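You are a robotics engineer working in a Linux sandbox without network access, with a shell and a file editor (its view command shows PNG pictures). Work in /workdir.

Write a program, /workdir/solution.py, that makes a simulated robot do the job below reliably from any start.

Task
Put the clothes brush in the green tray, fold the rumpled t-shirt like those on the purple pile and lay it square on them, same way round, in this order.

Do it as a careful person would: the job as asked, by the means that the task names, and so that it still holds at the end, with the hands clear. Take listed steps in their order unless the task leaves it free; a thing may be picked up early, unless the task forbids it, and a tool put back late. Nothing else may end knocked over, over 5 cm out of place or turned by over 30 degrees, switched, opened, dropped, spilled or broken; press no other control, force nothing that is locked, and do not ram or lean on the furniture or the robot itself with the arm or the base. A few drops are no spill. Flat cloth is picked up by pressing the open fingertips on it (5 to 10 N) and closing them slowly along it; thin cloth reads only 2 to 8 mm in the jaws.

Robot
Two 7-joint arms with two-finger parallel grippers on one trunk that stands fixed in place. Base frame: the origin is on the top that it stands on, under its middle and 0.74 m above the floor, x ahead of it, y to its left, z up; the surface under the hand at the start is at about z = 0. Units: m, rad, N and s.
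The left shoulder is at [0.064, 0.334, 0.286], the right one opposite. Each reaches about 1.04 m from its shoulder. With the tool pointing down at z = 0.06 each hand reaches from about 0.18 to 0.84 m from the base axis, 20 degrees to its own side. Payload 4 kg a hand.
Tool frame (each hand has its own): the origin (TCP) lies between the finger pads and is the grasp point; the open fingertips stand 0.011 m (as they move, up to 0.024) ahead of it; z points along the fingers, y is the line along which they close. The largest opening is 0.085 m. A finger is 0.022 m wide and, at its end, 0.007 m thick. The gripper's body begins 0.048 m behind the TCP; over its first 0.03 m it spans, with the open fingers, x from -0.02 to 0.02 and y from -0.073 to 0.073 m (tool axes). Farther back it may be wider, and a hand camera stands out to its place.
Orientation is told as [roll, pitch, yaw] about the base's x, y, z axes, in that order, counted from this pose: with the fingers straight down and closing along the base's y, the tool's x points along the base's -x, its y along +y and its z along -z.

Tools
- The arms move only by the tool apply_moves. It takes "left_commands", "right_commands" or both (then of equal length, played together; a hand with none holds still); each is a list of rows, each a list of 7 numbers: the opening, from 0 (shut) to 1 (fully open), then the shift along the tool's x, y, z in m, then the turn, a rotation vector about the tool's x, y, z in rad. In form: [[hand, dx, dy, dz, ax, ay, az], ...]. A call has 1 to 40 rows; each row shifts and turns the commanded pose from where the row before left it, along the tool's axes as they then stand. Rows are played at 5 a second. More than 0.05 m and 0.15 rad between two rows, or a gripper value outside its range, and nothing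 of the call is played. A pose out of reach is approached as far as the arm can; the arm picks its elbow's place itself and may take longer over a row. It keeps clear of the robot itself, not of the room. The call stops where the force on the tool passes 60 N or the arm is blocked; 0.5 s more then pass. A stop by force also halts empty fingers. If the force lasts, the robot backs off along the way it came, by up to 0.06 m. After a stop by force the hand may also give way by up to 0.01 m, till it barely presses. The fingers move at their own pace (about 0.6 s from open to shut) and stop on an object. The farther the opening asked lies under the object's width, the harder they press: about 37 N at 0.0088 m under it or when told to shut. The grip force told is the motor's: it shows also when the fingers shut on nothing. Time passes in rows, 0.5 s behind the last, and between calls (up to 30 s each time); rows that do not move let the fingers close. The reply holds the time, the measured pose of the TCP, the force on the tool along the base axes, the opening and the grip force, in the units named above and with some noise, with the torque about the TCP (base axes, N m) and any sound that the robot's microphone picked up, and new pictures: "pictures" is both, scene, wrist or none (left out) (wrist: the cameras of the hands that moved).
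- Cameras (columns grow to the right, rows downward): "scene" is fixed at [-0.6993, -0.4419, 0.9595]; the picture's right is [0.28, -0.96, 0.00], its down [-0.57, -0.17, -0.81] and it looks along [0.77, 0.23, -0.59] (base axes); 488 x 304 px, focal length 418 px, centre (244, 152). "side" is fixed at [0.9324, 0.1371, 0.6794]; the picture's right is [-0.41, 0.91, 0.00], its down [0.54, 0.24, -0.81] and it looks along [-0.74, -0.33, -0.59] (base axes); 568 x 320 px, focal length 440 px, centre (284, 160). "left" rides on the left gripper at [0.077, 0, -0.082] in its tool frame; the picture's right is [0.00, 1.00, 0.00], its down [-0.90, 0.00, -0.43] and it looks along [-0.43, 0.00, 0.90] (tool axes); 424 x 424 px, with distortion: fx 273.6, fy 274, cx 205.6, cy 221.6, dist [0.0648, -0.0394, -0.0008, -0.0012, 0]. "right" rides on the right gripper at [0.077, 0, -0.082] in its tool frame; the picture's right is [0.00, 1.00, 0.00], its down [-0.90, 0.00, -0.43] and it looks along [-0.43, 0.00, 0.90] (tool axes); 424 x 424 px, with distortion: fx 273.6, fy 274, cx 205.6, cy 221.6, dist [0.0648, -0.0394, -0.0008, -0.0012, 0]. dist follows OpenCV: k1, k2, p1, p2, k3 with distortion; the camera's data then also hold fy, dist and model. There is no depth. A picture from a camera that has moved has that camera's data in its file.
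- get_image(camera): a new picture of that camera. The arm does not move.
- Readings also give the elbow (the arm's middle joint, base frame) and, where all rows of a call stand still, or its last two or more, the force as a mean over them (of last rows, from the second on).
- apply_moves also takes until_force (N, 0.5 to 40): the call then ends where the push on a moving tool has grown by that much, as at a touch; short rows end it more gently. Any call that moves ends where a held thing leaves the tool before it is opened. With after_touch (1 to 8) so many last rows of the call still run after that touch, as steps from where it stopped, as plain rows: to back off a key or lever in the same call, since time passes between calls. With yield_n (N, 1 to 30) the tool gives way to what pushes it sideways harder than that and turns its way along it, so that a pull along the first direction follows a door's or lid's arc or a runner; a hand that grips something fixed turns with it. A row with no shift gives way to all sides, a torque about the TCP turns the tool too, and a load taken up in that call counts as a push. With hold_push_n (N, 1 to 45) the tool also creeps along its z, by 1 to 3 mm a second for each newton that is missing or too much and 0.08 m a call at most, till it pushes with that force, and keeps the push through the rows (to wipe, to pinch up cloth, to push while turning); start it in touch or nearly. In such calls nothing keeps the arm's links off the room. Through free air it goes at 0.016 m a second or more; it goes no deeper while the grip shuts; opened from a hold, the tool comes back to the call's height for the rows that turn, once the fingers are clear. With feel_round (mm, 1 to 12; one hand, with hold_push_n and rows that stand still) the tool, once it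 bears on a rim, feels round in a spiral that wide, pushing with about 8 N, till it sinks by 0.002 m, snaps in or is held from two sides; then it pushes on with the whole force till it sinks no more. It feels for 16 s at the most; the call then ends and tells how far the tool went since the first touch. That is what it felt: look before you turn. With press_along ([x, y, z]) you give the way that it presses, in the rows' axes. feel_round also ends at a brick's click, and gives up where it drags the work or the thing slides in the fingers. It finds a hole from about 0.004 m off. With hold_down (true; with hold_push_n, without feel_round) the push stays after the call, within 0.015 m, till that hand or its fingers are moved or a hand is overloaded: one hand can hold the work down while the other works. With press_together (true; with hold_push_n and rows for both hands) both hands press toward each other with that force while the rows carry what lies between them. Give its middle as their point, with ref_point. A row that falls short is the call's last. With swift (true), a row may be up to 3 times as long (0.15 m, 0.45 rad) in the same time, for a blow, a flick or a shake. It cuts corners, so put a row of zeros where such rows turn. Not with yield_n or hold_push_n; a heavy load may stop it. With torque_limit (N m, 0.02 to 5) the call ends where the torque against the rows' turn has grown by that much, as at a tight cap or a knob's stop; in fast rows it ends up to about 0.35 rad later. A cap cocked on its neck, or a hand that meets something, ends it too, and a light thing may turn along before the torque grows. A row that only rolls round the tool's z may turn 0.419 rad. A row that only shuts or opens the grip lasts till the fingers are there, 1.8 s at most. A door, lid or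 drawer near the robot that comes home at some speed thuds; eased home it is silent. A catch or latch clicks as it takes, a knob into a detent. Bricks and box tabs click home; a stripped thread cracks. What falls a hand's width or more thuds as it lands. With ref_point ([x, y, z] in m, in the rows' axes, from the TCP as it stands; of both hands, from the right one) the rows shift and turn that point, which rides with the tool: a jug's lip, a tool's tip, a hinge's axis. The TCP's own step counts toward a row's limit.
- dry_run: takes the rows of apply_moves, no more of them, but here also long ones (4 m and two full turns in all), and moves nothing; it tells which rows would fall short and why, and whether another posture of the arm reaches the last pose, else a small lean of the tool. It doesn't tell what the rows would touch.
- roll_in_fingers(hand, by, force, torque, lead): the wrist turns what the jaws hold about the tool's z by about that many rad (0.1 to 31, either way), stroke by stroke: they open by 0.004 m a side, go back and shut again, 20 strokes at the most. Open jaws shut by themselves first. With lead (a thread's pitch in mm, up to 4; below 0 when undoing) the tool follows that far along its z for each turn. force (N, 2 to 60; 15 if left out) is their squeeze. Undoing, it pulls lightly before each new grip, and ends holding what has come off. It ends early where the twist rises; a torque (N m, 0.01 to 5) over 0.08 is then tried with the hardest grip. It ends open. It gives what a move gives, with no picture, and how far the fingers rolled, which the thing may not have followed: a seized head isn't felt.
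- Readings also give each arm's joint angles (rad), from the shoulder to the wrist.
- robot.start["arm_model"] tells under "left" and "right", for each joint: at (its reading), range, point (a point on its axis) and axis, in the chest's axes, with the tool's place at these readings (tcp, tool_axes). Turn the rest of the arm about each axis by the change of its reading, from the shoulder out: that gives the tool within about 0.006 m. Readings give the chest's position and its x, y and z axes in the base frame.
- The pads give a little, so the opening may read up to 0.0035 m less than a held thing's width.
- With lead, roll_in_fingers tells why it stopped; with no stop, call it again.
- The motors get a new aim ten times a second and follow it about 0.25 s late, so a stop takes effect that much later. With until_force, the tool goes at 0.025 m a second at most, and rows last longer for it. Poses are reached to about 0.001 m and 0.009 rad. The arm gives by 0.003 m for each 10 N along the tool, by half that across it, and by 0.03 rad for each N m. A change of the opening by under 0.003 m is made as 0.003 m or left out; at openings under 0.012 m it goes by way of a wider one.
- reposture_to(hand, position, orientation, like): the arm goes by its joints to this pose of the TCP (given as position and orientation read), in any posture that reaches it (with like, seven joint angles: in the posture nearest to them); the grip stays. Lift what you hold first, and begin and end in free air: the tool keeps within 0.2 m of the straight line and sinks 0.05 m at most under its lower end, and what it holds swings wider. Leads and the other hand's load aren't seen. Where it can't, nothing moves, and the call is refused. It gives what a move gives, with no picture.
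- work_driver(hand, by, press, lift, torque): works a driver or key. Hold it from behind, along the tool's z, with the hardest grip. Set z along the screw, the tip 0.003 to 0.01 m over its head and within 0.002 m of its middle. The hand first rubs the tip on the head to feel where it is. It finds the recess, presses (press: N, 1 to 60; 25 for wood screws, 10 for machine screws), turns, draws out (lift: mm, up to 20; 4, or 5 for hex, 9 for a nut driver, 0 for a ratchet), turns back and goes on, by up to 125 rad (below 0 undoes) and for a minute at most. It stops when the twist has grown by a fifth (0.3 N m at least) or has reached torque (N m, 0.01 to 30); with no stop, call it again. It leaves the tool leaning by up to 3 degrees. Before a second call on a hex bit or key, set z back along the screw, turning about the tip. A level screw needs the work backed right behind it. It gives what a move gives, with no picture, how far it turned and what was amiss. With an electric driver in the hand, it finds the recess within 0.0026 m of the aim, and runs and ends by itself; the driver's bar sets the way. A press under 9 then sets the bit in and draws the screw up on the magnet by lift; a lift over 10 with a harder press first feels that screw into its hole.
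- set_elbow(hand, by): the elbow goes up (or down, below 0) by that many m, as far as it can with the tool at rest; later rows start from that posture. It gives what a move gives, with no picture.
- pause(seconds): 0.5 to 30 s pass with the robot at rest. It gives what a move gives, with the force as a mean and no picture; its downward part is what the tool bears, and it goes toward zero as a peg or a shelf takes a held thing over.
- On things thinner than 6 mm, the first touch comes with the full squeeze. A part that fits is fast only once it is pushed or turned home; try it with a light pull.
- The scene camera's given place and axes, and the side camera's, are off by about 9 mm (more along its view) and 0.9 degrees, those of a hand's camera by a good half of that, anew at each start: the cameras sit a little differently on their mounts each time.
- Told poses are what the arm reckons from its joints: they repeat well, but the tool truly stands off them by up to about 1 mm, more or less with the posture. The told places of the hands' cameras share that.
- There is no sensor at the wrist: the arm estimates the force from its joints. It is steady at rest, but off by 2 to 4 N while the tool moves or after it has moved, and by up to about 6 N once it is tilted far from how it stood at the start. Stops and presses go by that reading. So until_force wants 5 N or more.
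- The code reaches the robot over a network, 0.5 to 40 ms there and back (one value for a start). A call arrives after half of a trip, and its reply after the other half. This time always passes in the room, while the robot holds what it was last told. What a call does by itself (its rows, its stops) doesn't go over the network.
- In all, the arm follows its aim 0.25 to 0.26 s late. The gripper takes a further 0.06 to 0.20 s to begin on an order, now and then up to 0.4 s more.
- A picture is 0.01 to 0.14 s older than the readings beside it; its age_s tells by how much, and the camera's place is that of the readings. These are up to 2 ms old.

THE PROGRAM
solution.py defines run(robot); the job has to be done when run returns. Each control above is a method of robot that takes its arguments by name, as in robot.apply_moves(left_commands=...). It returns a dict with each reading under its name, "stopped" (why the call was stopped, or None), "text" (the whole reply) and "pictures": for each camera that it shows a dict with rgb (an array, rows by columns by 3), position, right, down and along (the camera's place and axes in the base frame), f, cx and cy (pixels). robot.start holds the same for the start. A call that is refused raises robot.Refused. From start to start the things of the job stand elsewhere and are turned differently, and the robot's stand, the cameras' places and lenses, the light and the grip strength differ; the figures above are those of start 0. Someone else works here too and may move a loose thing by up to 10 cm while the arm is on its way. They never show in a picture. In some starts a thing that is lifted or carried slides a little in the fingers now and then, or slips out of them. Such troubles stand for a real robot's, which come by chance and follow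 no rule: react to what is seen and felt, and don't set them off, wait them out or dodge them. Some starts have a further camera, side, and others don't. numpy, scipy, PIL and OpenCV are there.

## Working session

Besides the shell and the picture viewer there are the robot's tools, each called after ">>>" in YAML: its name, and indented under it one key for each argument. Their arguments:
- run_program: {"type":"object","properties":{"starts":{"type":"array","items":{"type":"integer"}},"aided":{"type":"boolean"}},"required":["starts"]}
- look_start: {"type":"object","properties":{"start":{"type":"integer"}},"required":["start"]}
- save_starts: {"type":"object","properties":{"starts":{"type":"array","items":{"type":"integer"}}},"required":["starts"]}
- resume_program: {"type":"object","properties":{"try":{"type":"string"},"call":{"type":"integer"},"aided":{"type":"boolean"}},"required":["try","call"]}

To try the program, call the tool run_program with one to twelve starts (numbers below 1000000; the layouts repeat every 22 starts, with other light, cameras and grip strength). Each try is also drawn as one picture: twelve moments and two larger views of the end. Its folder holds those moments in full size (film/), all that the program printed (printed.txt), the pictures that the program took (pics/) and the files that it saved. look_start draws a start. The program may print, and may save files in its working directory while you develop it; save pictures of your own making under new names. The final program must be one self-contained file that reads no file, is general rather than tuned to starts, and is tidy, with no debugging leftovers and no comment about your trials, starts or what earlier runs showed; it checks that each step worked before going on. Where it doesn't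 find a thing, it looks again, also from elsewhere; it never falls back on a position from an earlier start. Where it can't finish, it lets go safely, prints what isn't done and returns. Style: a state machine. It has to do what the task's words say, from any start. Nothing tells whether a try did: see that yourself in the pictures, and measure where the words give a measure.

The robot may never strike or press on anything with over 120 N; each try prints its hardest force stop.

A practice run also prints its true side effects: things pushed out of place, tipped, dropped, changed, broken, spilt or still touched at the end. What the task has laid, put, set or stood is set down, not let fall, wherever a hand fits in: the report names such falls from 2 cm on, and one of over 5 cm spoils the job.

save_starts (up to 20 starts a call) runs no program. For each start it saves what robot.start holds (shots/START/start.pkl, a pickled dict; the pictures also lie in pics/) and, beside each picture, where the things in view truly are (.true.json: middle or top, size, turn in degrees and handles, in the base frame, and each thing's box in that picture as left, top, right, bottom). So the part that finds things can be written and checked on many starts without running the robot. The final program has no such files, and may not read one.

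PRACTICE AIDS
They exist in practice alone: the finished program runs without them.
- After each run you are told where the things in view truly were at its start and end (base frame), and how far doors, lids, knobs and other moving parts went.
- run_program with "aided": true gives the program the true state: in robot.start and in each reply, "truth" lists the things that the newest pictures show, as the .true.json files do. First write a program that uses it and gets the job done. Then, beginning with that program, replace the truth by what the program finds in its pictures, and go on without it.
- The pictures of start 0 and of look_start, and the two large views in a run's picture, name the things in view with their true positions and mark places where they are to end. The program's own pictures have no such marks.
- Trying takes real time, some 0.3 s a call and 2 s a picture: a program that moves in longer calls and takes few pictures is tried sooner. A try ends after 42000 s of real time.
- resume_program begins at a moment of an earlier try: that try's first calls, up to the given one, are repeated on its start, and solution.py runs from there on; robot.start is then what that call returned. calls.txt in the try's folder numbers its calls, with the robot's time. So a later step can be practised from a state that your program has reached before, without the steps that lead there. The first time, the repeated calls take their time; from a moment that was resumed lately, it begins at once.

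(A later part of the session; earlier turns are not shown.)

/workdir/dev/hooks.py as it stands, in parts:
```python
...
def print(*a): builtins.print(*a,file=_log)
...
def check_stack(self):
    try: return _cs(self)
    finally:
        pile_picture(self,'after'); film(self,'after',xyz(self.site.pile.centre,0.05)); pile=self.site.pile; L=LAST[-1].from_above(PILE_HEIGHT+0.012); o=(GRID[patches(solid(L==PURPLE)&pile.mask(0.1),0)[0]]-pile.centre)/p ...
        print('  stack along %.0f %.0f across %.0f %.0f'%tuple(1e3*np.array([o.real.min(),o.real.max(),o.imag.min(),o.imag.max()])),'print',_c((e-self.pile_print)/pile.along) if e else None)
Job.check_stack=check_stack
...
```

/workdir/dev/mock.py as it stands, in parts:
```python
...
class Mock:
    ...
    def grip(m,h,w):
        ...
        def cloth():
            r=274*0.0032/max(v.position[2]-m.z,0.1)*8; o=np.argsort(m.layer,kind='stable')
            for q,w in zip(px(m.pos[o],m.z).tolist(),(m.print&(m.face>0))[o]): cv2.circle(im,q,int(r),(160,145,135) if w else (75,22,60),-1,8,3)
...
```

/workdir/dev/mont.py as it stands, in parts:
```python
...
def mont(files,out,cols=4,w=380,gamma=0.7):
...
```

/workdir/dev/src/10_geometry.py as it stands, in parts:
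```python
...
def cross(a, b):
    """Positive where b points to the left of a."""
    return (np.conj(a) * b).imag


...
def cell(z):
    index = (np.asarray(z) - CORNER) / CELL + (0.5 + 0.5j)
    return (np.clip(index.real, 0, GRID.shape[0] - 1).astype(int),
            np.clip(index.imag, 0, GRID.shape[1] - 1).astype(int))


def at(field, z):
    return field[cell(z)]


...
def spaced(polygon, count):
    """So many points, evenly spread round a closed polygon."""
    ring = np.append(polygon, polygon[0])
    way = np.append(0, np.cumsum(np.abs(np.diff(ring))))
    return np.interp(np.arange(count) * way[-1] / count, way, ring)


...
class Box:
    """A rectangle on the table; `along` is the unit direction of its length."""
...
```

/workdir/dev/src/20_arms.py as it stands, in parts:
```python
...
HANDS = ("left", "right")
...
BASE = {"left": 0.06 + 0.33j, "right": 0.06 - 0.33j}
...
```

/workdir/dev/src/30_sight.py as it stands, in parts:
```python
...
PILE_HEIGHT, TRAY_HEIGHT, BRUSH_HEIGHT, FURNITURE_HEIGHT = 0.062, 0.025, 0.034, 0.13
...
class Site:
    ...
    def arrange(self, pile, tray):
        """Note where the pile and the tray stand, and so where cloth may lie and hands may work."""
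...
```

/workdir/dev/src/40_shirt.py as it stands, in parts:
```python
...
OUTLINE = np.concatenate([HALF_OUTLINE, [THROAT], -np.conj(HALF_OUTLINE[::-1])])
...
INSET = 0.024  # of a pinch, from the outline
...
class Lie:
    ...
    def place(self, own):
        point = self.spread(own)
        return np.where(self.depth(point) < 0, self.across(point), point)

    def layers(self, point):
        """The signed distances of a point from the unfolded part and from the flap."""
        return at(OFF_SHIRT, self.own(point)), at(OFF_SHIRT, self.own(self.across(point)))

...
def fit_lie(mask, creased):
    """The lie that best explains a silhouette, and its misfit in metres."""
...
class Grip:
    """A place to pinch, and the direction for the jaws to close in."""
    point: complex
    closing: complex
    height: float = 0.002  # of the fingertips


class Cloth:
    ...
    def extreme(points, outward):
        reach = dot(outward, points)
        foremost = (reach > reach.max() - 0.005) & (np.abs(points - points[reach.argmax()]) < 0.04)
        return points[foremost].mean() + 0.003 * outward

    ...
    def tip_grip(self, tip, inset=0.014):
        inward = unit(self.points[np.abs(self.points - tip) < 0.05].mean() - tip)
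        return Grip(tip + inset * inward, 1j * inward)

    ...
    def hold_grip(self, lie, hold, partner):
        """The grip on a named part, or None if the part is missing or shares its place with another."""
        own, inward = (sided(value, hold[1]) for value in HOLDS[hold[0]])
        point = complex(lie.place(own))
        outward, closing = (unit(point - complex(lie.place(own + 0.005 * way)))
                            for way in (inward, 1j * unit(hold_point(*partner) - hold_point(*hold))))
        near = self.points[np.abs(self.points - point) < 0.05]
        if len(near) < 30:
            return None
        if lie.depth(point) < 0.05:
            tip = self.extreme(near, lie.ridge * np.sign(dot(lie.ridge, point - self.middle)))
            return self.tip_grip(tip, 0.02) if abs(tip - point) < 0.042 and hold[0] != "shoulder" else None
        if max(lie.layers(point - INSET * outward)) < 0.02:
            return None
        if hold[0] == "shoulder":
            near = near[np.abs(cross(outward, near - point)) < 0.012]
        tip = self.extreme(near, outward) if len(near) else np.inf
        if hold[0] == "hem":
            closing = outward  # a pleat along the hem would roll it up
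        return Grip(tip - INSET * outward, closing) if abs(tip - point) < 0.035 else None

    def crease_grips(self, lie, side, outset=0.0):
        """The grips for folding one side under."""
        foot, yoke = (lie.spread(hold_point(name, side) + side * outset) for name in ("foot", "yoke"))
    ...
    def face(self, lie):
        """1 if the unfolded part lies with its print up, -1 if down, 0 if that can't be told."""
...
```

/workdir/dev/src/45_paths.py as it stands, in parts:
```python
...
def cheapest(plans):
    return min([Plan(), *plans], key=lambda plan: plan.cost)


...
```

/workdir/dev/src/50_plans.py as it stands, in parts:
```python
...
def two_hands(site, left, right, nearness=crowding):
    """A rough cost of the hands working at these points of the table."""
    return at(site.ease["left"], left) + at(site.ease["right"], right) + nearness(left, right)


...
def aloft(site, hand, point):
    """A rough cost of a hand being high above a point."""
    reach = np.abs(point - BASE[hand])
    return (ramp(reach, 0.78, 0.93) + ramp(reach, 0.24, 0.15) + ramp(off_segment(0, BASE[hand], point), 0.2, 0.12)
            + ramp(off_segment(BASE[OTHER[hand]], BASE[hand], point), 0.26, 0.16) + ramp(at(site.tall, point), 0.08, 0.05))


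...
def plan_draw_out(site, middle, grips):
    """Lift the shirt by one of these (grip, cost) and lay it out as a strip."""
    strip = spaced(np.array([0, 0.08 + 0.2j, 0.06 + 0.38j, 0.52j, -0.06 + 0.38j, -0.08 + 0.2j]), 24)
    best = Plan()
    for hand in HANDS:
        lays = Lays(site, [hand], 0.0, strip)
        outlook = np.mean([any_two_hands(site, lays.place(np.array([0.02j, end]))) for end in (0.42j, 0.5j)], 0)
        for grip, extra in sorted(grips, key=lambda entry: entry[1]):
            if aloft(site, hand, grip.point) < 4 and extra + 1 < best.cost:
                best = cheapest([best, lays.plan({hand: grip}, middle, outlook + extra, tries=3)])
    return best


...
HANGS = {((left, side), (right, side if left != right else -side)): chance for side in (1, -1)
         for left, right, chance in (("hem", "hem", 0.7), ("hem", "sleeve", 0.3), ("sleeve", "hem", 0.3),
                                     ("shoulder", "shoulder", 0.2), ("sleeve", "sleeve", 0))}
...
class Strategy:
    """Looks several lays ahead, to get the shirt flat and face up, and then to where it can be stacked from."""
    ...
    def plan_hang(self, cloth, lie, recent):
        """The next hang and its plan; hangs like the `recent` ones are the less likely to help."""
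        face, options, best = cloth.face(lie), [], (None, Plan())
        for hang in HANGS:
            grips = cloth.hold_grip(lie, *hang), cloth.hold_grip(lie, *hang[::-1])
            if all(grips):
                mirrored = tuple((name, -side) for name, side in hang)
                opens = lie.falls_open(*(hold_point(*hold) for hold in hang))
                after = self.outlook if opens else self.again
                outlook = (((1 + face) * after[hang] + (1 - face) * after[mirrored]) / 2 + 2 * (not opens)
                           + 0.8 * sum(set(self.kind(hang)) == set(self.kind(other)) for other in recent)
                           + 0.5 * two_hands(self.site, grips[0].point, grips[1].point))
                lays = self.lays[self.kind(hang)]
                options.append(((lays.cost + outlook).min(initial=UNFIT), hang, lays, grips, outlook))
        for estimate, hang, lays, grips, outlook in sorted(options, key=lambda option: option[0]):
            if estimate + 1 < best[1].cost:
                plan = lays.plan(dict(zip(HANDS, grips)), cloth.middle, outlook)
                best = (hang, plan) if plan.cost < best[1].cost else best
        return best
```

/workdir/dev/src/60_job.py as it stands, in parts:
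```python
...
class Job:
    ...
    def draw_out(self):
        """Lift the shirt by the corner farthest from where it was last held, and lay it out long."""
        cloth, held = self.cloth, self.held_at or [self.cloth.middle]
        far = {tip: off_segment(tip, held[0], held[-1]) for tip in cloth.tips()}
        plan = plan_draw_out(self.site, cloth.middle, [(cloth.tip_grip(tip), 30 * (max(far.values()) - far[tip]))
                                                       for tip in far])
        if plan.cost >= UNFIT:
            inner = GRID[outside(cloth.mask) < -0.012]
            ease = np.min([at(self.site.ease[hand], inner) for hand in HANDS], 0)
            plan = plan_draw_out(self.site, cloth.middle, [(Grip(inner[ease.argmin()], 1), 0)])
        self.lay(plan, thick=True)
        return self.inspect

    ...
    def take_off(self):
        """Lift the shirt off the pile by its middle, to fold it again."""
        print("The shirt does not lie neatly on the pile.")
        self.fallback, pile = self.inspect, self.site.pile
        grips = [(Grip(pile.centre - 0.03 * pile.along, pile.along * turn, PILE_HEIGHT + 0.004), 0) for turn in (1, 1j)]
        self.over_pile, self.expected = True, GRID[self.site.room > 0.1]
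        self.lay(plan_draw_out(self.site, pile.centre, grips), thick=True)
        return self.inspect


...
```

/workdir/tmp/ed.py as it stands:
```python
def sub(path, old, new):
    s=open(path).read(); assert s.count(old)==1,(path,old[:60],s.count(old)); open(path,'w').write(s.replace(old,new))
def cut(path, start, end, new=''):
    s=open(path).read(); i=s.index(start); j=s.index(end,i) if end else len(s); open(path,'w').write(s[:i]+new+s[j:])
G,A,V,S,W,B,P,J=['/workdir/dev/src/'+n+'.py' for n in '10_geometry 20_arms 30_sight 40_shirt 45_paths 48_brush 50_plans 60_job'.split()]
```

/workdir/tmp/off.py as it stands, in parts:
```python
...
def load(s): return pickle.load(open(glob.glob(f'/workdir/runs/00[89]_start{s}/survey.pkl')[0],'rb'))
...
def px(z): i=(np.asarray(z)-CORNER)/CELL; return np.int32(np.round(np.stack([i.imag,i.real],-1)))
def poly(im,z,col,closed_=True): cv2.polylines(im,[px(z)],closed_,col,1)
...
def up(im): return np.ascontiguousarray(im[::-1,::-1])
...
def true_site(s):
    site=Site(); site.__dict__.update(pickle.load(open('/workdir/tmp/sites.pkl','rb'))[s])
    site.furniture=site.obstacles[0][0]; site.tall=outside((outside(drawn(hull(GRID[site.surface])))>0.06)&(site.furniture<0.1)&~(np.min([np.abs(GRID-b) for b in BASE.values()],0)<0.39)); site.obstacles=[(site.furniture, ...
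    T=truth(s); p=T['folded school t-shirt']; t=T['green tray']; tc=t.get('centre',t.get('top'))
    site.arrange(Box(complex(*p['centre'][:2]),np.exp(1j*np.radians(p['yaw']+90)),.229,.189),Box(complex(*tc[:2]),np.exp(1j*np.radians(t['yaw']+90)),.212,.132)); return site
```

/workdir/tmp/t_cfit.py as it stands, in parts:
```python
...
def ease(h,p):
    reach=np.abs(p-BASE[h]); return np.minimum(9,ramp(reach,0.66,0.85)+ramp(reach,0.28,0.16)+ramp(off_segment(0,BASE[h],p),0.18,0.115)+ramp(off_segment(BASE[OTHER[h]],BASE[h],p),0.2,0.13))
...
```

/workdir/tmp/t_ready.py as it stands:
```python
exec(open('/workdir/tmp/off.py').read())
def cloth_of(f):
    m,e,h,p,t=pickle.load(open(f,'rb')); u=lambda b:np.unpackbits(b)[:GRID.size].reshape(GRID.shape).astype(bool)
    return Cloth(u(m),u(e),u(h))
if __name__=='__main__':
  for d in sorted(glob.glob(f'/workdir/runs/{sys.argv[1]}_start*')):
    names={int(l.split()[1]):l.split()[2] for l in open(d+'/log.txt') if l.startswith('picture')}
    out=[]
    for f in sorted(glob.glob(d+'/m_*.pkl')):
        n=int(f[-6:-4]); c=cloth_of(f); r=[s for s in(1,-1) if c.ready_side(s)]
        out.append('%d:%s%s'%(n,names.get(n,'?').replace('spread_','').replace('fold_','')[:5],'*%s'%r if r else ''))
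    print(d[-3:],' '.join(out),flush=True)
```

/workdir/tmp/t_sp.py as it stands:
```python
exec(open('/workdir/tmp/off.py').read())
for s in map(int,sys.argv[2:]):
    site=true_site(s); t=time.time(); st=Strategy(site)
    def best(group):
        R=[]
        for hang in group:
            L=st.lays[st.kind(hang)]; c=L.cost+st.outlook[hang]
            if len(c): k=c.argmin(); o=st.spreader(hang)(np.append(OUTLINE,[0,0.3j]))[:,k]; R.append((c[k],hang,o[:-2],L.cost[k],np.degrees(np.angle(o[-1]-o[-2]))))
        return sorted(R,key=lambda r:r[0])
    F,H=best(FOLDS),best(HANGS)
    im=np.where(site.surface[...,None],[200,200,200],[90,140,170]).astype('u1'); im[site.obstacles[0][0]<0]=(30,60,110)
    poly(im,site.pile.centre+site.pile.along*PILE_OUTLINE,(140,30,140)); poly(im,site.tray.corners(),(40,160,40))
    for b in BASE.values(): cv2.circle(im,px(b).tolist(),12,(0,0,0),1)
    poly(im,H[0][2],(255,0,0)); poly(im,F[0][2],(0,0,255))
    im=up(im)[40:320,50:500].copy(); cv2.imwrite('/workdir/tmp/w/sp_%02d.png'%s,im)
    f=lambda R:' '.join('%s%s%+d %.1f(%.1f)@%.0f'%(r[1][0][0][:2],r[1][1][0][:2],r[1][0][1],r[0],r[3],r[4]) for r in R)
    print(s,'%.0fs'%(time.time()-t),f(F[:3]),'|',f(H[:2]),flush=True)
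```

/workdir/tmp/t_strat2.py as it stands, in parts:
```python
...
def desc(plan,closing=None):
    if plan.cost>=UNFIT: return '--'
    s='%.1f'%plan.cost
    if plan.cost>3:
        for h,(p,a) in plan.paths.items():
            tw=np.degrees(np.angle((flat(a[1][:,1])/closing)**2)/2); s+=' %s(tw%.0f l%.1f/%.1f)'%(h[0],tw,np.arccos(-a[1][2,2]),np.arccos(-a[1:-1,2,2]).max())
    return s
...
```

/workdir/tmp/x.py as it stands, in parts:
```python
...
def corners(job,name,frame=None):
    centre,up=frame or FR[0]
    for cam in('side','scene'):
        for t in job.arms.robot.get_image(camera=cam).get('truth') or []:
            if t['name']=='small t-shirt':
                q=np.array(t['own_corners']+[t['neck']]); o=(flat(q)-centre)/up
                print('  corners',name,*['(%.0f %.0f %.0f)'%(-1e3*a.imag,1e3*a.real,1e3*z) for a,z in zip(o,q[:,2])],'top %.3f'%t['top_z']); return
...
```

View /workdir/tmp/a.png

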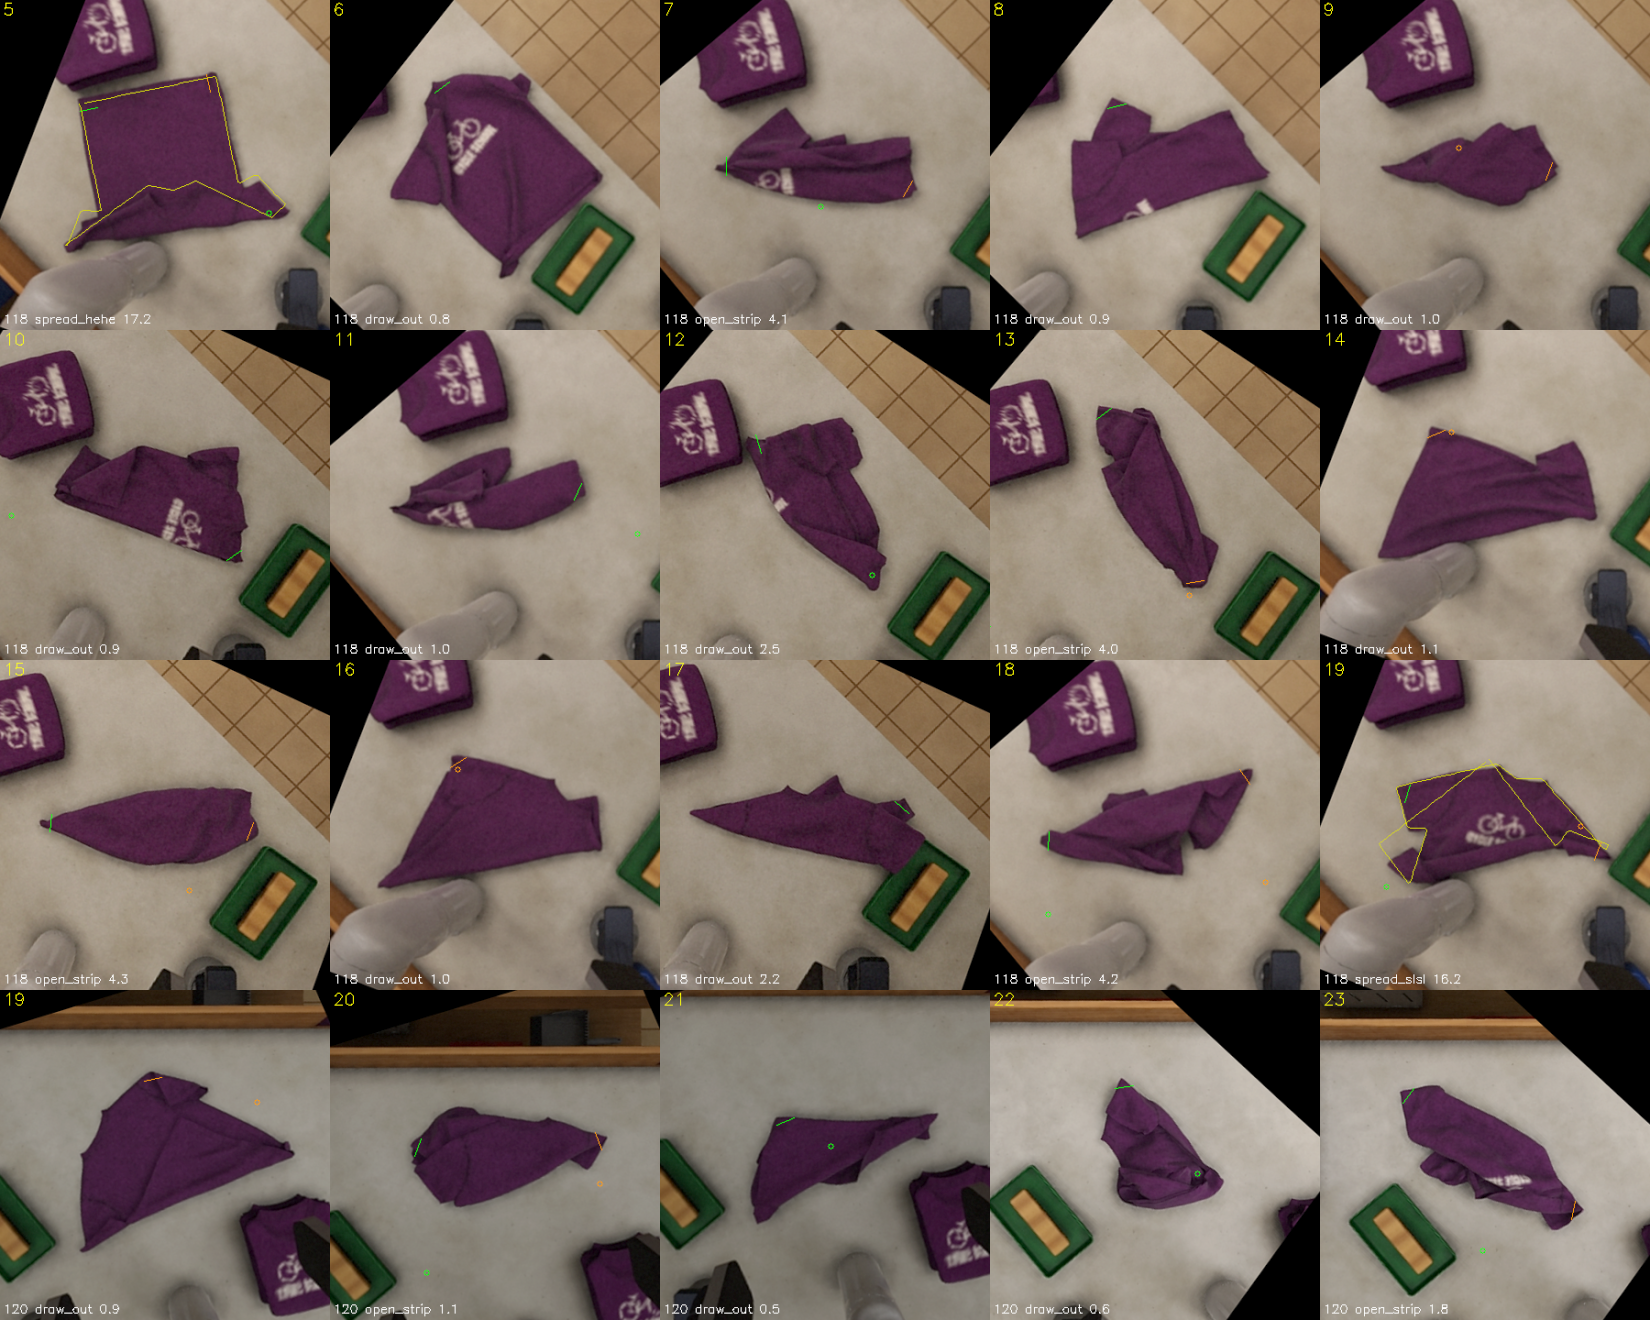

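```bash
cd /workdir && sed -n '/picture 8 /,/picture 9 /p' runs/030_start118/log.txt | cut -c1-200; cat > tmp/gw.py <<'E'
import sys,glob,re
for d in sorted(glob.glob(f'/workdir/runs/{sys.argv[1]}_start*')):
    out=[]; cur=None
    for l in open(d+'/log.txt'):
        w=l.split()
        if l.startswith('picture'): cur=[w[1]+':'+{'draw_out':'D','open_strip':'O','fold_first':'F','fold_second':'G','stack':'T'}.get(w[2],w[2].replace('spread_','')),[]]; out.append(cur)
        elif cur and l.startswith('   t') and ' w' in l:
            ws=[float(x) for x in re.findall(r' w([\d.]+) ',l)]
            if ws and max(ws)<20: cur[1].append(ws)
    print(d[-3:],' '.join(n+('(%s>%s)'%('/'.join('%.1f'%x for x in W[0]),'/'.join('%.1f'%x for x in W[-1])) if W else '') for n,W in out))
E
python3 tmp/gw.py 030
```

```text
picture 8 draw_out 0.9
   t434.3 r3 repost r [0.403 -0.346 0.515] dq 0.04 
   t437.3 r2 repost r [0.222 -0.583 0.460] dq 0.03 
   t441.5 r3 repost l [0.470 0.181 0.132] dq 0.02 
   t442.4 +0.9 r1 n1 l [0.470 0.182 0.133] F[0 1 -1] w40.0 dq[0.0 -0.0 0.0]  
   t443.4 +1.0 r1 n2 l [0.470 0.182 0.063] F[-1 0 1] w40.0 dq[0.0 -0.0 0.0]  
   t445.6 +2.2 r15 n2 until l [0.471 0.182 0.025] F[-2 -1 4] w40.0 dq[0.0 -0.0 0.0]  
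   t448.5 +2.9 r47 n5 l [0.471 0.182 0.026] F[1 -0 2] w3.7 dq[0.0 -0.0 0.0]  
   t450.6 +2.1 r36 n8 swift l [0.403 0.146 0.614] F[-0 0 -3] w3.7 dq[0.0 -0.0 -0.0]  
   t456.7 +6.1 r112 n24 swift l [0.306 0.486 0.036] F[-1 -0 -0] w3.7 dq[-0.2 0.3 -0.3]  
   t458.4 +1.7 r25 n1 l [0.305 0.486 0.035] F[-1 -2 -1] w23.7 dq[-0.2 0.3 -0.3]  
   t459.2 +0.8 r13 n2 l [0.301 0.516 0.038] F[1 0 1] w23.7 dq[-0.2 0.3 -0.3]  
   t460.5 +1.3 r17 n3 l [0.326 0.487 0.144] F[-0 -0 1] w23.7 dq[-0.3 0.4 -0.1]  
== inspect t 460.5
   t464.4 r3 repost r [0.435 -0.294 0.513] dq 0.07 
   t468.1 r3 repost r [0.208 0.095 0.553] dq 0.05 
   t470.9 r2 repost l [0.222 0.582 0.460] dq 0.03 
   t471.6 +0.7 r1 n1 r [0.208 0.095 0.553] F[1 2 -2] w85.1 dq[-0.0 0.1 -0.0]  
shirt area 0.0390 box 0.356 x 0.178 print 0.0000 views 1 (0.310,0.283)
  fit False 44.6
  fit True 29.5
== open_strip t 471.6
== draw_out t 471.6
  plan right (0.297,0.142) -> (0.347,0.340) lean 0.00 max 0.67 end 0.15 cost 1.02
picture 9 draw_out 1.0
110 1:D(7.0>6.2) 2:O(2.3/6.6>2.3/4.3) 3:hehe(4.7/3.1>4.3/3.1) 4:hehe(4.3/5.9>4.3/5.9) 5:hehe(2.7/7.0>2.7/3.5) 6:shsh(4.7/2.7>4.3/2.7) 7:shsh(3.9/3.5>3.9/3.1) 8:D(2.3>2.3) 9:O(3.5/2.7>3.1/2.7) 10:shsh(4.3/4.7>4.3/4.3) 11:hehe(3.1/3.1>3.1/3.1) 12:hehe(4.7/4.3>4.3/4.3) 13:F(3.9/3.1>3.1/2.7) 14:G(2.7/4.7>2.7/4.7) 15:bad 16:D(3.1>3.1) 17:O(3.1/5.5>3.1/3.5) 18:slhe(3.1/5.1>2.7) 19:D(8.6>7.4) 20:D(4.7>3.9) 21:D(3.9>3.5) 22:D(2.7>2.3) 23:O(3.1/3.9>3.1/3.5) 24:slsl(5.1/5.1>3.1/4.7)
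111 1:D(3.5>3.2) 2:O(2.7/3.5>2.7/3.2) 3:hehe(3.5/4.1>3.2/4.1) 4:hehe(7.6/4.1>4.9/3.5) 5:shsh(3.5/3.2>3.5/3.2) 6:slhe(3.2/4.1>2.7/3.5) 7:D(3.2>2.7) 8:D(3.2>3.2) 9:O(3.2/4.9>3.2/4.9) 10:hehe(3.5/5.9>3.2/3.5) 11:hehe(3.5/3.2>3.5/3.2) 12:hesl(3.2/3.2>3.2/3.2) 13:shsh(3.2/3.2>2.7/3.2) 14:hehe(3.2/3.5>2.7/3.2) 15:hehe(3.5/5.9>3.2/3.5) 16:hehe(5.9/5.1>2.4/4.1) 17:D(3.5>3.2) 18:O(4.3/4.3>4.3/4.3) 19:D(3.5>3.5) 20:O(3.5/4.3>3.2/4.3) 21:slhe(3.5/4.1>3.5) 22:D(3.2>3.2) 23:D(2.7>2.7)
112 1:D(6.9>5.9) 2:O(2.6/7.9>2.6/7.9) 3:hesl(3.3/3.3>3.3/2.6) 4:hehe(5.0/3.6>3.3/3.6) 5:shsh(4.3/6.3>3.3/3.3) 6:hehe(5.3/5.6>2.6/3.3) 7:F(3.6/2.6>3.6/2.3) 8:G(3.3/5.3>3.3/2.6) 9:bad 10:D(3.3>2.6) 11:O(2.6/7.6>2.6/7.6) 12:slsl(3.6/4.0>3.3/3.6) 13:hehe(6.3/3.3>3.6/3.3) 14:F(3.6/4.0>3.6/3.6) 15:G(3.3/3.3>3.3/3.3) 16:T(5.6/6.3>5.0/5.3)
114 1:D(4.8>4.5) 2:D(3.6>3.6) 3:O(4.5/4.5>3.9/4.5) 4:slhe(3.3/4.8>3.3/4.8) 5:slsl(5.1/3.6>3.3/3.6) 6:hehe(3.3/4.5>3.3/3.9) 7:F(2.1/3.3>2.1/3.3) 8:G(3.3/3.6>3.3/3.6) 9:T(6.3/8.1>6.0/4.8)
115 1:D(6.5>4.4) 2:O(7.5/2.4>7.1/2.0) 3:hesl(4.4/2.7>3.7/2.7) 4:shsh(3.1/4.8>3.1/3.1) 5:D(4.1>3.1) 6:D(5.4>3.1) 7:O(6.1/2.7>6.1/2.7) 8:D(2.7>2.7) 9:D(8.8>7.1) 10:D(3.7>3.1) 11:O(5.1/5.4>2.7/4.8) 12:shsh(5.4/5.1>3.1/4.8) 13:hehe(7.5/6.5>3.1/6.1) 14:F(3.1/6.8>3.1/3.7) 15:G(3.1/3.7>3.1/3.1) 16:T(6.5/5.1>6.5/4.4)
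116 1:D(3.6>3.6) 2:D(4.0>3.2) 3:O(4.9/4.0>4.9/4.0) 4:hesl(3.2/3.6>2.9/3.6) 5:hehe(2.9/3.6>2.3/3.6) 6:D(3.2>3.2) 7:O(4.0/4.3>3.6/4.3) 8:slhe(2.9/3.6>2.9/3.2) 9:shsh(3.2/3.2>3.2/2.9) 10:hehe(3.2/3.2>3.2/3.2) 11:hehe(4.9/4.0>4.3/3.6) 12:hehe(4.0/7.2>4.0/6.8) 13:slhe(5.2/3.6>4.3/3.6) 14:hehe(4.0/4.3>4.0/4.0) 15:F(4.0/3.6>3.6/3.2) 16:hesl(3.6/3.2>3.6/2.9) 17:F(3.2/3.6>2.9/3.6) 18:G(3.2/3.6>3.2/3.6) 19:bad 20:D(4.3>4.3) 21:O(4.9/4.3>4.3/4.3) 22:D(3.2>2.9) 23:hesl(8.5/3.6>4.0/3.2) 24:D(3.6>3.6)
117 1:D(7.5>4.0) 2:O(7.3/3.2>6.7/2.7) 3:hehe(3.5/3.5>3.5/3.5) 4:F(3.5/3.2>3.5/3.2) 5:bad 6:slhe(5.5/3.5>3.2/3.2) 7:F(3.5/3.2>3.5/3.2) 8:G(3.2/3.2>3.2/3.2) 9:T(6.5/6.7>5.3/6.5)
118 1:D(4.1>4.1) 2:D(3.7>3.3) 3:D(3.7>3.7) 4:O(4.1/3.7>4.1/3.7) 5:hehe(6.7/3.3>3.7/3.0) 6:D(4.1>3.7) 7:O(4.4/7.8>4.1/4.1) 8:D(3.7>3.7) 9:D(6.3>3.3) 10:D(3.7>3.3) 11:D(7.8>5.9) 12:D(6.7>1.9) 13:O(3.7/4.4>3.7/4.1) 14:D(3.0>2.2) 15:O(3.7/3.7>3.7/3.3) 16:D(3.3>3.3) 17:D(8.1>6.7) 18:O(7.8/4.1>4.8/3.7) 19:slsl(3.3/4.4>3.3/4.4) 20:hehe(3.3/3.3>3.3/3.0) 21:F(4.4/4.1>4.4/4.1) 22:bad 23:slhe(3.3/3.3>3.0/3.3) 24:F(3.3/3.7>3.3/3.7)
119 1:D(4.5>4.5) 2:D(8.0>2.5) 3:slhe(3.2/3.2>2.7) 4:D(6.0>5.5) 5:D(4.7>4.5) 6:O(4.0/8.5>4.0/4.7) 7:shsh(7.5/4.0>2.7/4.0) 8:hehe(8.0/8.5>3.2/3.2) 9:F(4.0/8.8>4.0/2.5) 10:bad 11:slhe(4.5/8.5>4.0) 12:D(5.5>5.3) 13:D(3.5>3.5) 14:O(4.7/8.8>4.7/4.0) 15:slsl(4.5/7.5>4.0/4.5) 16:hehe(4.0/4.0>3.5/3.5) 17:F(3.5/8.8>3.2/4.0) 18:bad
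120 1:D(4.0>3.6) 2:O(7.6/3.6>3.6/3.6) 3:slsl(6.0/5.2>3.2/4.8) 4:hehe(3.6/3.6>3.2/3.2) 5:hehe(3.6/3.2>3.2/3.2) 6:F(4.0/3.2>3.2/3.2) 7:bad 8:D(3.6>3.2) 9:O(3.2/2.7>3.2/2.7) 10:shsh(5.6/3.2>3.2/3.2) 11:hehe(3.2/3.2>3.2/3.2) 12:F(3.2/3.6>3.2/3.6) 13:bad 14:hehe(3.2/7.6>2.7/3.6) 15:hehe(2.7/2.4>2.7/2.4) 16:D(3.2>3.2) 17:D(7.2>4.4) 18:O(3.6/8.0>3.2/6.8) 19:D(6.0>2.7) 20:O(6.0/3.6>6.0/3.6) 21:D(4.0>3.6) 22:D(3.6>3.6) 23:O(2.0/4.0>2.0/3.6) 24:hesl(3.6/3.6>3.6) 25:D(3.6>3.2)
121 1:D(6.7>6.5) 2:O(6.5/4.3>6.5/4.0) 3:slsl(7.6/4.3>7.6/4.3) 4:hehe(6.7/6.7>3.2/4.0) 5:shsh(3.2/6.0>3.2/3.6) 6:F(3.6/6.7>3.6/4.3) 7:G(6.0/4.0>3.6/4.0) 8:T(7.9/7.6>6.7/7.2)
122 1:D(6.8>4.0) 2:O(3.6/3.6>3.6/3.6) 3:slsl(7.2/4.0>6.8/4.0) 4:slsl(5.9/4.0>5.9/4.0) 5:hehe(3.6/4.3>3.2/4.0) 6:D(2.3>2.3) 7:O(4.0/3.2>3.6/3.2) 8:slhe(3.6/3.6>3.2/3.2) 9:shsh(5.9/3.2>3.2/2.9) 10:hehe(3.6/3.6>3.6/3.2) 11:D(4.0>3.6) 12:O(4.0/3.6>4.0/3.6) 13:slsl(3.6/4.0>3.6/4.0) 14:slsl(7.6/4.0>5.2/4.0) 15:hehe(6.5/2.9>3.6/2.3) 16:hehe(4.3/6.8>4.0/4.0) 17:shsh(3.6/3.6>3.2/3.2) 18:D(3.6>3.6) 19:O(3.2/8.5>3.2/4.0) 20:D(4.0>3.2) 21:D(7.9>3.6) 22:O(8.5/4.9>4.9/4.9) 23:D(4.0>4.0)
```

```bash
cd /workdir && cat > tmp/t_hang.py <<'E'
exec(open('/workdir/tmp/t_ready.py').read().split("if __name__")[0])
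def state(run,s,n):
    f=f'/workdir/runs/{run}_start{s}/m_{n:02d}.pkl'; p,t=pickle.load(open(f,'rb'))[3:]
    return cloth_of(f),Box(**p),Box(**t)
if __name__=='__main__':
  cache={}; ims=[]
  for a in sys.argv[2:]:
    s,n=map(int,a.split('/')); c,p,t=state(sys.argv[1],s,n)
    if s not in cache: site=true_site(s%22); site.arrange(p,t); cache[s]=site,Strategy(site)
    site,st=cache[s]
    plain,m=fit_lie(c.mask,False); cr,m2=fit_lie(c.mask,True); lie=cr if m2<0.8*m else plain
    G={}
    for hang in HANGS:
        g=c.hold_grip(lie,*hang),c.hold_grip(lie,*hang[::-1])
        for h,x in zip(hang,g): G[h]=x
    hang,plan=st.plan_hang(c,lie,[])
    print(a,'%.0f %.0f'%(1e3*m,1e3*m2),'face',c.face(lie),{h[0][:2]+'%+d'%h[1]:'%.1f/%.1f'%tuple(at(site.ease[k],x.point) for k in HANDS) for h,x in G.items() if x},hang,'%.1f'%plan.cost,flush=True)
    im=np.where(site.surface[...,None],[200,200,200],[90,140,170]).astype('u1'); im[c.mask]=(160,100,160); im[c.emblem]=255
    poly(im,p.corners(),(140,30,140)); poly(im,t.corners(),(40,160,40)); poly(im,lie.place(spaced(OUTLINE,150)),(0,255,255))
    for b in BASE.values(): cv2.circle(im,px(b).tolist(),12,(0,0,0),1)
    for h,x in G.items():
        if x: cv2.circle(im,px(x.point).tolist(),3,(0,0,255),1)
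    i,j=cell(c.middle); im=cv2.resize(up(im[max(i-90,0):i+90,j-90:j+90]),None,fx=2,fy=2); cv2.putText(im,a,(3,16),0,0.6,(0,0,0),1); ims.append(im)
  mont(ims,'/workdir/tmp/a.png',5,330,0.7)
E
time python3 tmp/t_hang.py 030 118/8 118/10 118/14 118/16 120/19 120/8 115/5 115/6 115/8 111/19 122/20 110/16 112/10 116/20 120/16
```

```text
118/8 38 8 face 0 {'he+1': '0.0/0.0', 'sl-1': '0.0/0.0'} None 50.0
118/10 40 12 face 1 {} None 50.0
118/14 32 6 face 0 {'he+1': '1.3/9.0', 'sl-1': '0.0/0.0'} None 50.0
118/16 39 4 face 0 {'he-1': '1.0/8.5', 'sh-1': '0.0/0.0'} None 50.0
120/19 34 8 face -1 {'he+1': '2.0/0.0', 'sh+1': '0.1/0.0'} None 50.0
120/8 31 9 face 1 {'he+1': '0.6/0.0', 'sh+1': '0.0/0.0'} None 50.0
115/5 26 16 face -1 {'he+1': '0.0/0.3', 'sl-1': '0.9/1.0'} None 50.0
115/6 42 15 face 0 {} None 50.0
115/8 42 13 face 0 {'sl+1': '0.0/0.0'} None 50.0
111/19 39 15 face 0 {'sl-1': '0.0/0.2'} None 50.0
122/20 37 9 face 0 {'he-1': '0.1/0.0', 'sl+1': '2.9/0.0'} None 50.0
110/16 41 13 face 0 {} None 50.0
112/10 41 12 face 0 {'he-1': '1.0/1.0'} None 50.0
116/20 41 12 face 0 {'he-1': '0.4/0.2'} None 50.0
120/16 37 15 face 0 {'he-1': '0.1/0.1'} None 50.0
real	2m27.770s
user	3m58.599s
sys	0m1.603s
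```

View /workdir/tmp/a.png

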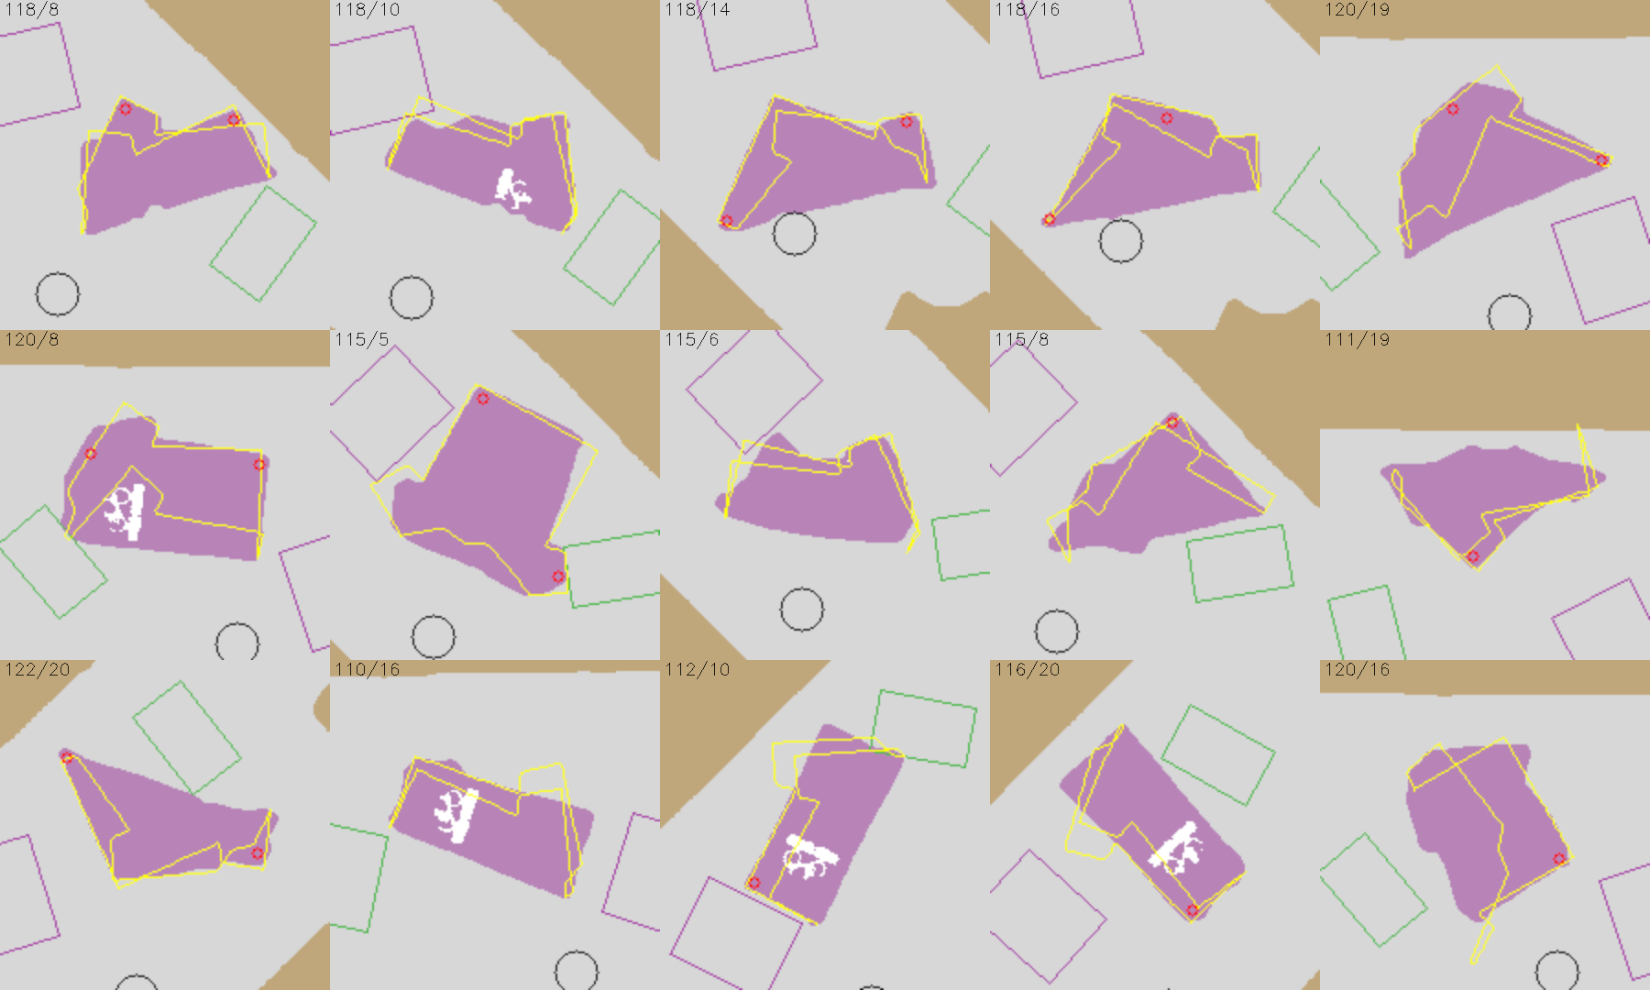

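```bash
cd /workdir && cat > tmp/e1.py <<'E'
exec(open('/workdir/tmp/ed.py').read())
sub(S,'''    height: float = 0.002  # of the fingertips
''','''    height: float = 0.002  # of the fingertips
    doubt: float = 0.0  # the cost of its perhaps taking the wrong part
''')
sub(S,'''"""The grip on a named part, or None if the part is missing or shares its place with another."""''','''"""The grip on a named part, or None if the part is missing or lies amid other cloth."""''')
sub(S,'''        if max(lie.layers(point - INSET * outward)) < 0.02:
            return None
        if hold[0] == "shoulder":
            near = near[np.abs(cross(outward, near - point)) < 0.012]
        tip = self.extreme(near, outward) if len(near) else np.inf
        if hold[0] == "hem":
            closing = outward  # a pleat along the hem would roll it up
        return Grip(tip - INSET * outward, closing) if abs(tip - point) < 0.035 else None
''','''        if hold[0] == "shoulder":
            near = near[np.abs(cross(outward, near - point)) < 0.012]
        tip = self.extreme(near, outward) if len(near) else np.inf
        if abs(tip - point) > 0.035:
            return None
        if max(lie.layers(point - INSET * outward)) < 0.02:  # with both fingers well in, the upper part comes alone
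            return None if hold[0] == "shoulder" else Grip(tip - 1.6 * INSET * outward, outward, doubt=3.0)
        return Grip(tip - INSET * outward, outward if hold[0] == "hem" else closing)  # a pleat along it rolls a hem
''')
sub(P,'''                           + 0.5 * two_hands(self.site, grips[0].point, grips[1].point))''','''                           + 0.5 * two_hands(self.site, grips[0].point, grips[1].point)
                           + grips[0].doubt + grips[1].doubt)''')
sub(P,'''            if all(grips):''','''            if all(grips) and abs(grips[0].point - grips[1].point) > 0.08:''')
sub(P,'''("hem", "sleeve", 0.3), ("sleeve", "hem", 0.3)''','''("hem", "sleeve", 0.4), ("sleeve", "hem", 0.4)''')
sub(P,'''    """Lift the shirt by one of these (grip, cost) and lay it out as a strip."""''','''    """Lift the shirt by one of these grips and lay it out as a strip."""''')
sub(P,'''        for grip, extra in sorted(grips, key=lambda entry: entry[1]):
            if aloft(site, hand, grip.point) < 4 and extra + 1 < best.cost:
                best = cheapest([best, lays.plan({hand: grip}, middle, outlook + extra, tries=3)])''','''        for grip in sorted(grips, key=lambda grip: grip.doubt):
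            if aloft(site, hand, grip.point) < 4 and grip.doubt + 1 < best.cost:
                best = cheapest([best, lays.plan({hand: grip}, middle, outlook + grip.doubt, tries=3)])''')
sub(J,'''        plan = plan_draw_out(self.site, cloth.middle, [(cloth.tip_grip(tip), 30 * (max(far.values()) - far[tip]))
                                                       for tip in far])''','''        grips = [replace(cloth.tip_grip(tip), doubt=30 * (max(far.values()) - far[tip])) for tip in far]
        plan = plan_draw_out(self.site, cloth.middle, grips)''')
sub(J,'''[(Grip(inner[ease.argmin()], 1), 0)])''','''[Grip(inner[ease.argmin()], 1)])''')
sub(J,'''[(Grip(pile.centre - 0.03 * pile.along, pile.along * turn, PILE_HEIGHT + 0.004), 0) for turn in (1, 1j)]''','''[Grip(pile.centre - 0.03 * pile.along, pile.along * turn, PILE_HEIGHT + 0.004) for turn in (1, 1j)]''')
E
python3 tmp/e1.py; export OMP_NUM_THREADS=1 OPENBLAS_NUM_THREADS=1; (python3 tmp/t_hang.py 030 118/8 118/10 118/14 118/16 120/19 115/6 115/8 122/20 110/16 > tmp/o1.txt 2>&1; python3 tmp/t_sp.py x 14 15 16 17 18 19 20 21 >> tmp/o1.txt 2>&1) & python3 tmp/t_sp.py x 0 1 2 3 4 5 6 7 8 9 10 11 12 13; wait; cat tmp/o1.txt
```

```text
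0 16s yofo-1 1.9(0.4)@82 yofo+1 2.6(0.6)@17 foyo+1 2.9(1.5)@-28 | hehe-1 4.4(0.5)@0 hehe+1 4.9(0.9)@144
1 16s yofo+1 2.5(0.7)@89 yofo-1 3.3(1.4)@37 foyo-1 3.4(1.6)@-8 | hehe-1 7.5(1.6)@18 hehe+1 10.0(3.1)@-171
2 15s foyo+1 1.9(0.7)@-127 foyo-1 2.8(1.4)@-125 yofo+1 4.3(1.3)@26 | hehe-1 9.3(3.8)@-108 hesl+1 11.5(2.8)@-100
3 3s yofo+1 54.1(4.1)@28 yofo-1 54.1(4.1)@28 foyo+1 55.1(5.1)@-163 | slsl+1 49.1(6.0)@-81 slsl-1 49.1(6.0)@-81
4 18s foyo+1 2.7(0.5)@-154 yofo-1 3.3(1.2)@82 yofo+1 4.4(1.4)@116 | hehe-1 5.7(0.9)@-27 hehe+1 5.9(1.1)@-144
5 23s yofo+1 2.9(0.7)@125 yofo-1 4.0(2.4)@100 foyo+1 5.4(4.0)@-172 | hehe-1 8.8(1.1)@-36 slhe-1 11.8(3.2)@46
6 16s foyo+1 3.3(1.4)@-118 foyo-1 3.5(2.0)@-125 yofo+1 5.3(2.5)@17 | hehe-1 13.4(5.8)@-81 hesl+1 15.4(3.5)@-100
7 16s foyo+1 2.6(1.0)@-118 yofo-1 3.3(1.9)@136 foyo-1 3.5(1.5)@-125 | hehe-1 6.0(0.8)@27 hesl+1 8.3(1.5)@-46
8 18s yofo+1 4.5(0.7)@125 foyo+1 4.5(2.0)@-163 yofo-1 6.1(1.9)@118 | hehe-1 7.8(0.9)@-36 slhe-1 10.3(2.0)@55
9 23s yofo+1 3.1(0.6)@125 yofo-1 3.5(2.0)@82 foyo+1 3.6(0.6)@-127 | hehe-1 7.3(1.1)@-36 slhe-1 9.2(1.6)@55
10 22s yofo-1 3.9(2.0)@82 yofo+1 4.0(1.9)@-1 foyo+1 5.1(2.3)@-37 | hehe-1 8.0(1.1)@-63 hehe+1 8.5(1.8)@126
11 16s foyo+1 2.9(1.7)@-109 foyo-1 3.6(1.6)@-107 yofo+1 50.3(0.3)@91 | hehe+1 10.1(3.9)@-144 hehe-1 10.9(3.4)@-27
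12 17s foyo-1 3.4(1.6)@-134 foyo+1 4.2(2.0)@-154 yofo+1 38.4(7.2)@134 | hehe-1 16.0(4.8)@-36 hehe+1 16.3(6.2)@162
13 14s foyo+1 1.5(0.5)@-118 foyo-1 2.9(1.5)@-98 yofo-1 5.6(4.0)@172 | hehe-1 6.2(2.1)@-36 hehe+1 7.2(2.7)@-162
118/8 38 8 face 0 {'he+1': '0.0/0.0', 'sl-1': '0.0/0.0'} None 50.0
118/10 40 12 face 1 {'he+1': '0.3/0.4', 'sl+1': '0.0/0.0', 'sl-1': '0.0/0.0'} (('hem', 1), ('sleeve', 1)) 21.0
118/14 32 6 face 0 {'he+1': '1.3/9.0', 'he-1': '0.0/0.2', 'sl+1': '0.0/0.2', 'sl-1': '0.0/0.0'} (('hem', -1), ('sleeve', -1)) 19.0
118/16 39 4 face 0 {'he+1': '0.0/0.1', 'he-1': '1.0/8.5', 'sl+1': '0.0/0.0', 'sh-1': '0.0/0.0', 'sl-1': '0.0/0.1'} (('hem', 1), ('sleeve', 1)) 21.9
120/19 34 8 face -1 {'he+1': '2.0/0.0', 'sh+1': '0.1/0.0'} None 50.0
115/6 42 15 face 0 {'sl+1': '0.0/0.0', 'sl-1': '0.0/0.0'} None 50.0
115/8 42 13 face 0 {'sl+1': '0.0/0.0'} None 50.0
122/20 37 9 face 0 {'he+1': '0.0/0.0', 'he-1': '0.1/0.0', 'sl+1': '2.9/0.0', 'sl-1': '0.0/0.0'} (('sleeve', -1), ('sleeve', 1)) 24.6
110/16 41 13 face 0 {'he+1': '0.0/0.0', 'he-1': '0.0/0.0'} None 50.0
14 21s yofo+1 2.8(0.8)@125 foyo+1 4.7(2.9)@-172 yofo-1 4.9(3.1)@109 | hehe-1 8.3(1.2)@-36 hesl+1 12.0(2.9)@-37
15 21s foyo+1 2.4(0.4)@-154 yofo-1 3.7(1.3)@118 yofo+1 3.8(1.4)@98 | hehe+1 4.8(0.5)@-153 hehe-1 5.1(0.6)@-27
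16 25s yofo-1 1.7(0.1)@91 foyo+1 2.5(0.6)@-28 yofo+1 2.7(0.6)@89 | hehe-1 4.4(0.4)@-54 hehe+1 5.0(1.1)@144
17 14s yofo+1 2.8(0.7)@125 yofo-1 3.0(1.6)@82 foyo+1 3.6(1.6)@-154 | hehe-1 6.5(0.7)@-27 slhe-1 8.2(1.4)@55
18 11s yofo-1 1.7(0.3)@19 foyo+1 1.8(0.5)@-28 yofo+1 2.2(0.8)@26 | hehe-1 4.0(0.6)@-54 hehe+1 5.4(1.4)@153
19 13s foyo-1 3.4(1.8)@-98 foyo+1 3.8(1.6)@-28 yofo+1 3.8(2.3)@17 | hehe-1 7.6(0.6)@0 hehe+1 9.6(2.9)@-108
20 17s yofo-1 3.0(1.4)@91 yofo+1 3.2(1.3)@62 foyo+1 4.2(2.0)@-19 | hehe-1 6.5(0.7)@-63 hehe+1 7.0(1.5)@144
21 19s yofo-1 2.9(0.8)@91 foyo+1 2.9(0.7)@-154 yofo+1 4.2(2.3)@179 | hehe-1 5.6(0.8)@54 hehe+1 6.5(1.4)@-117
```

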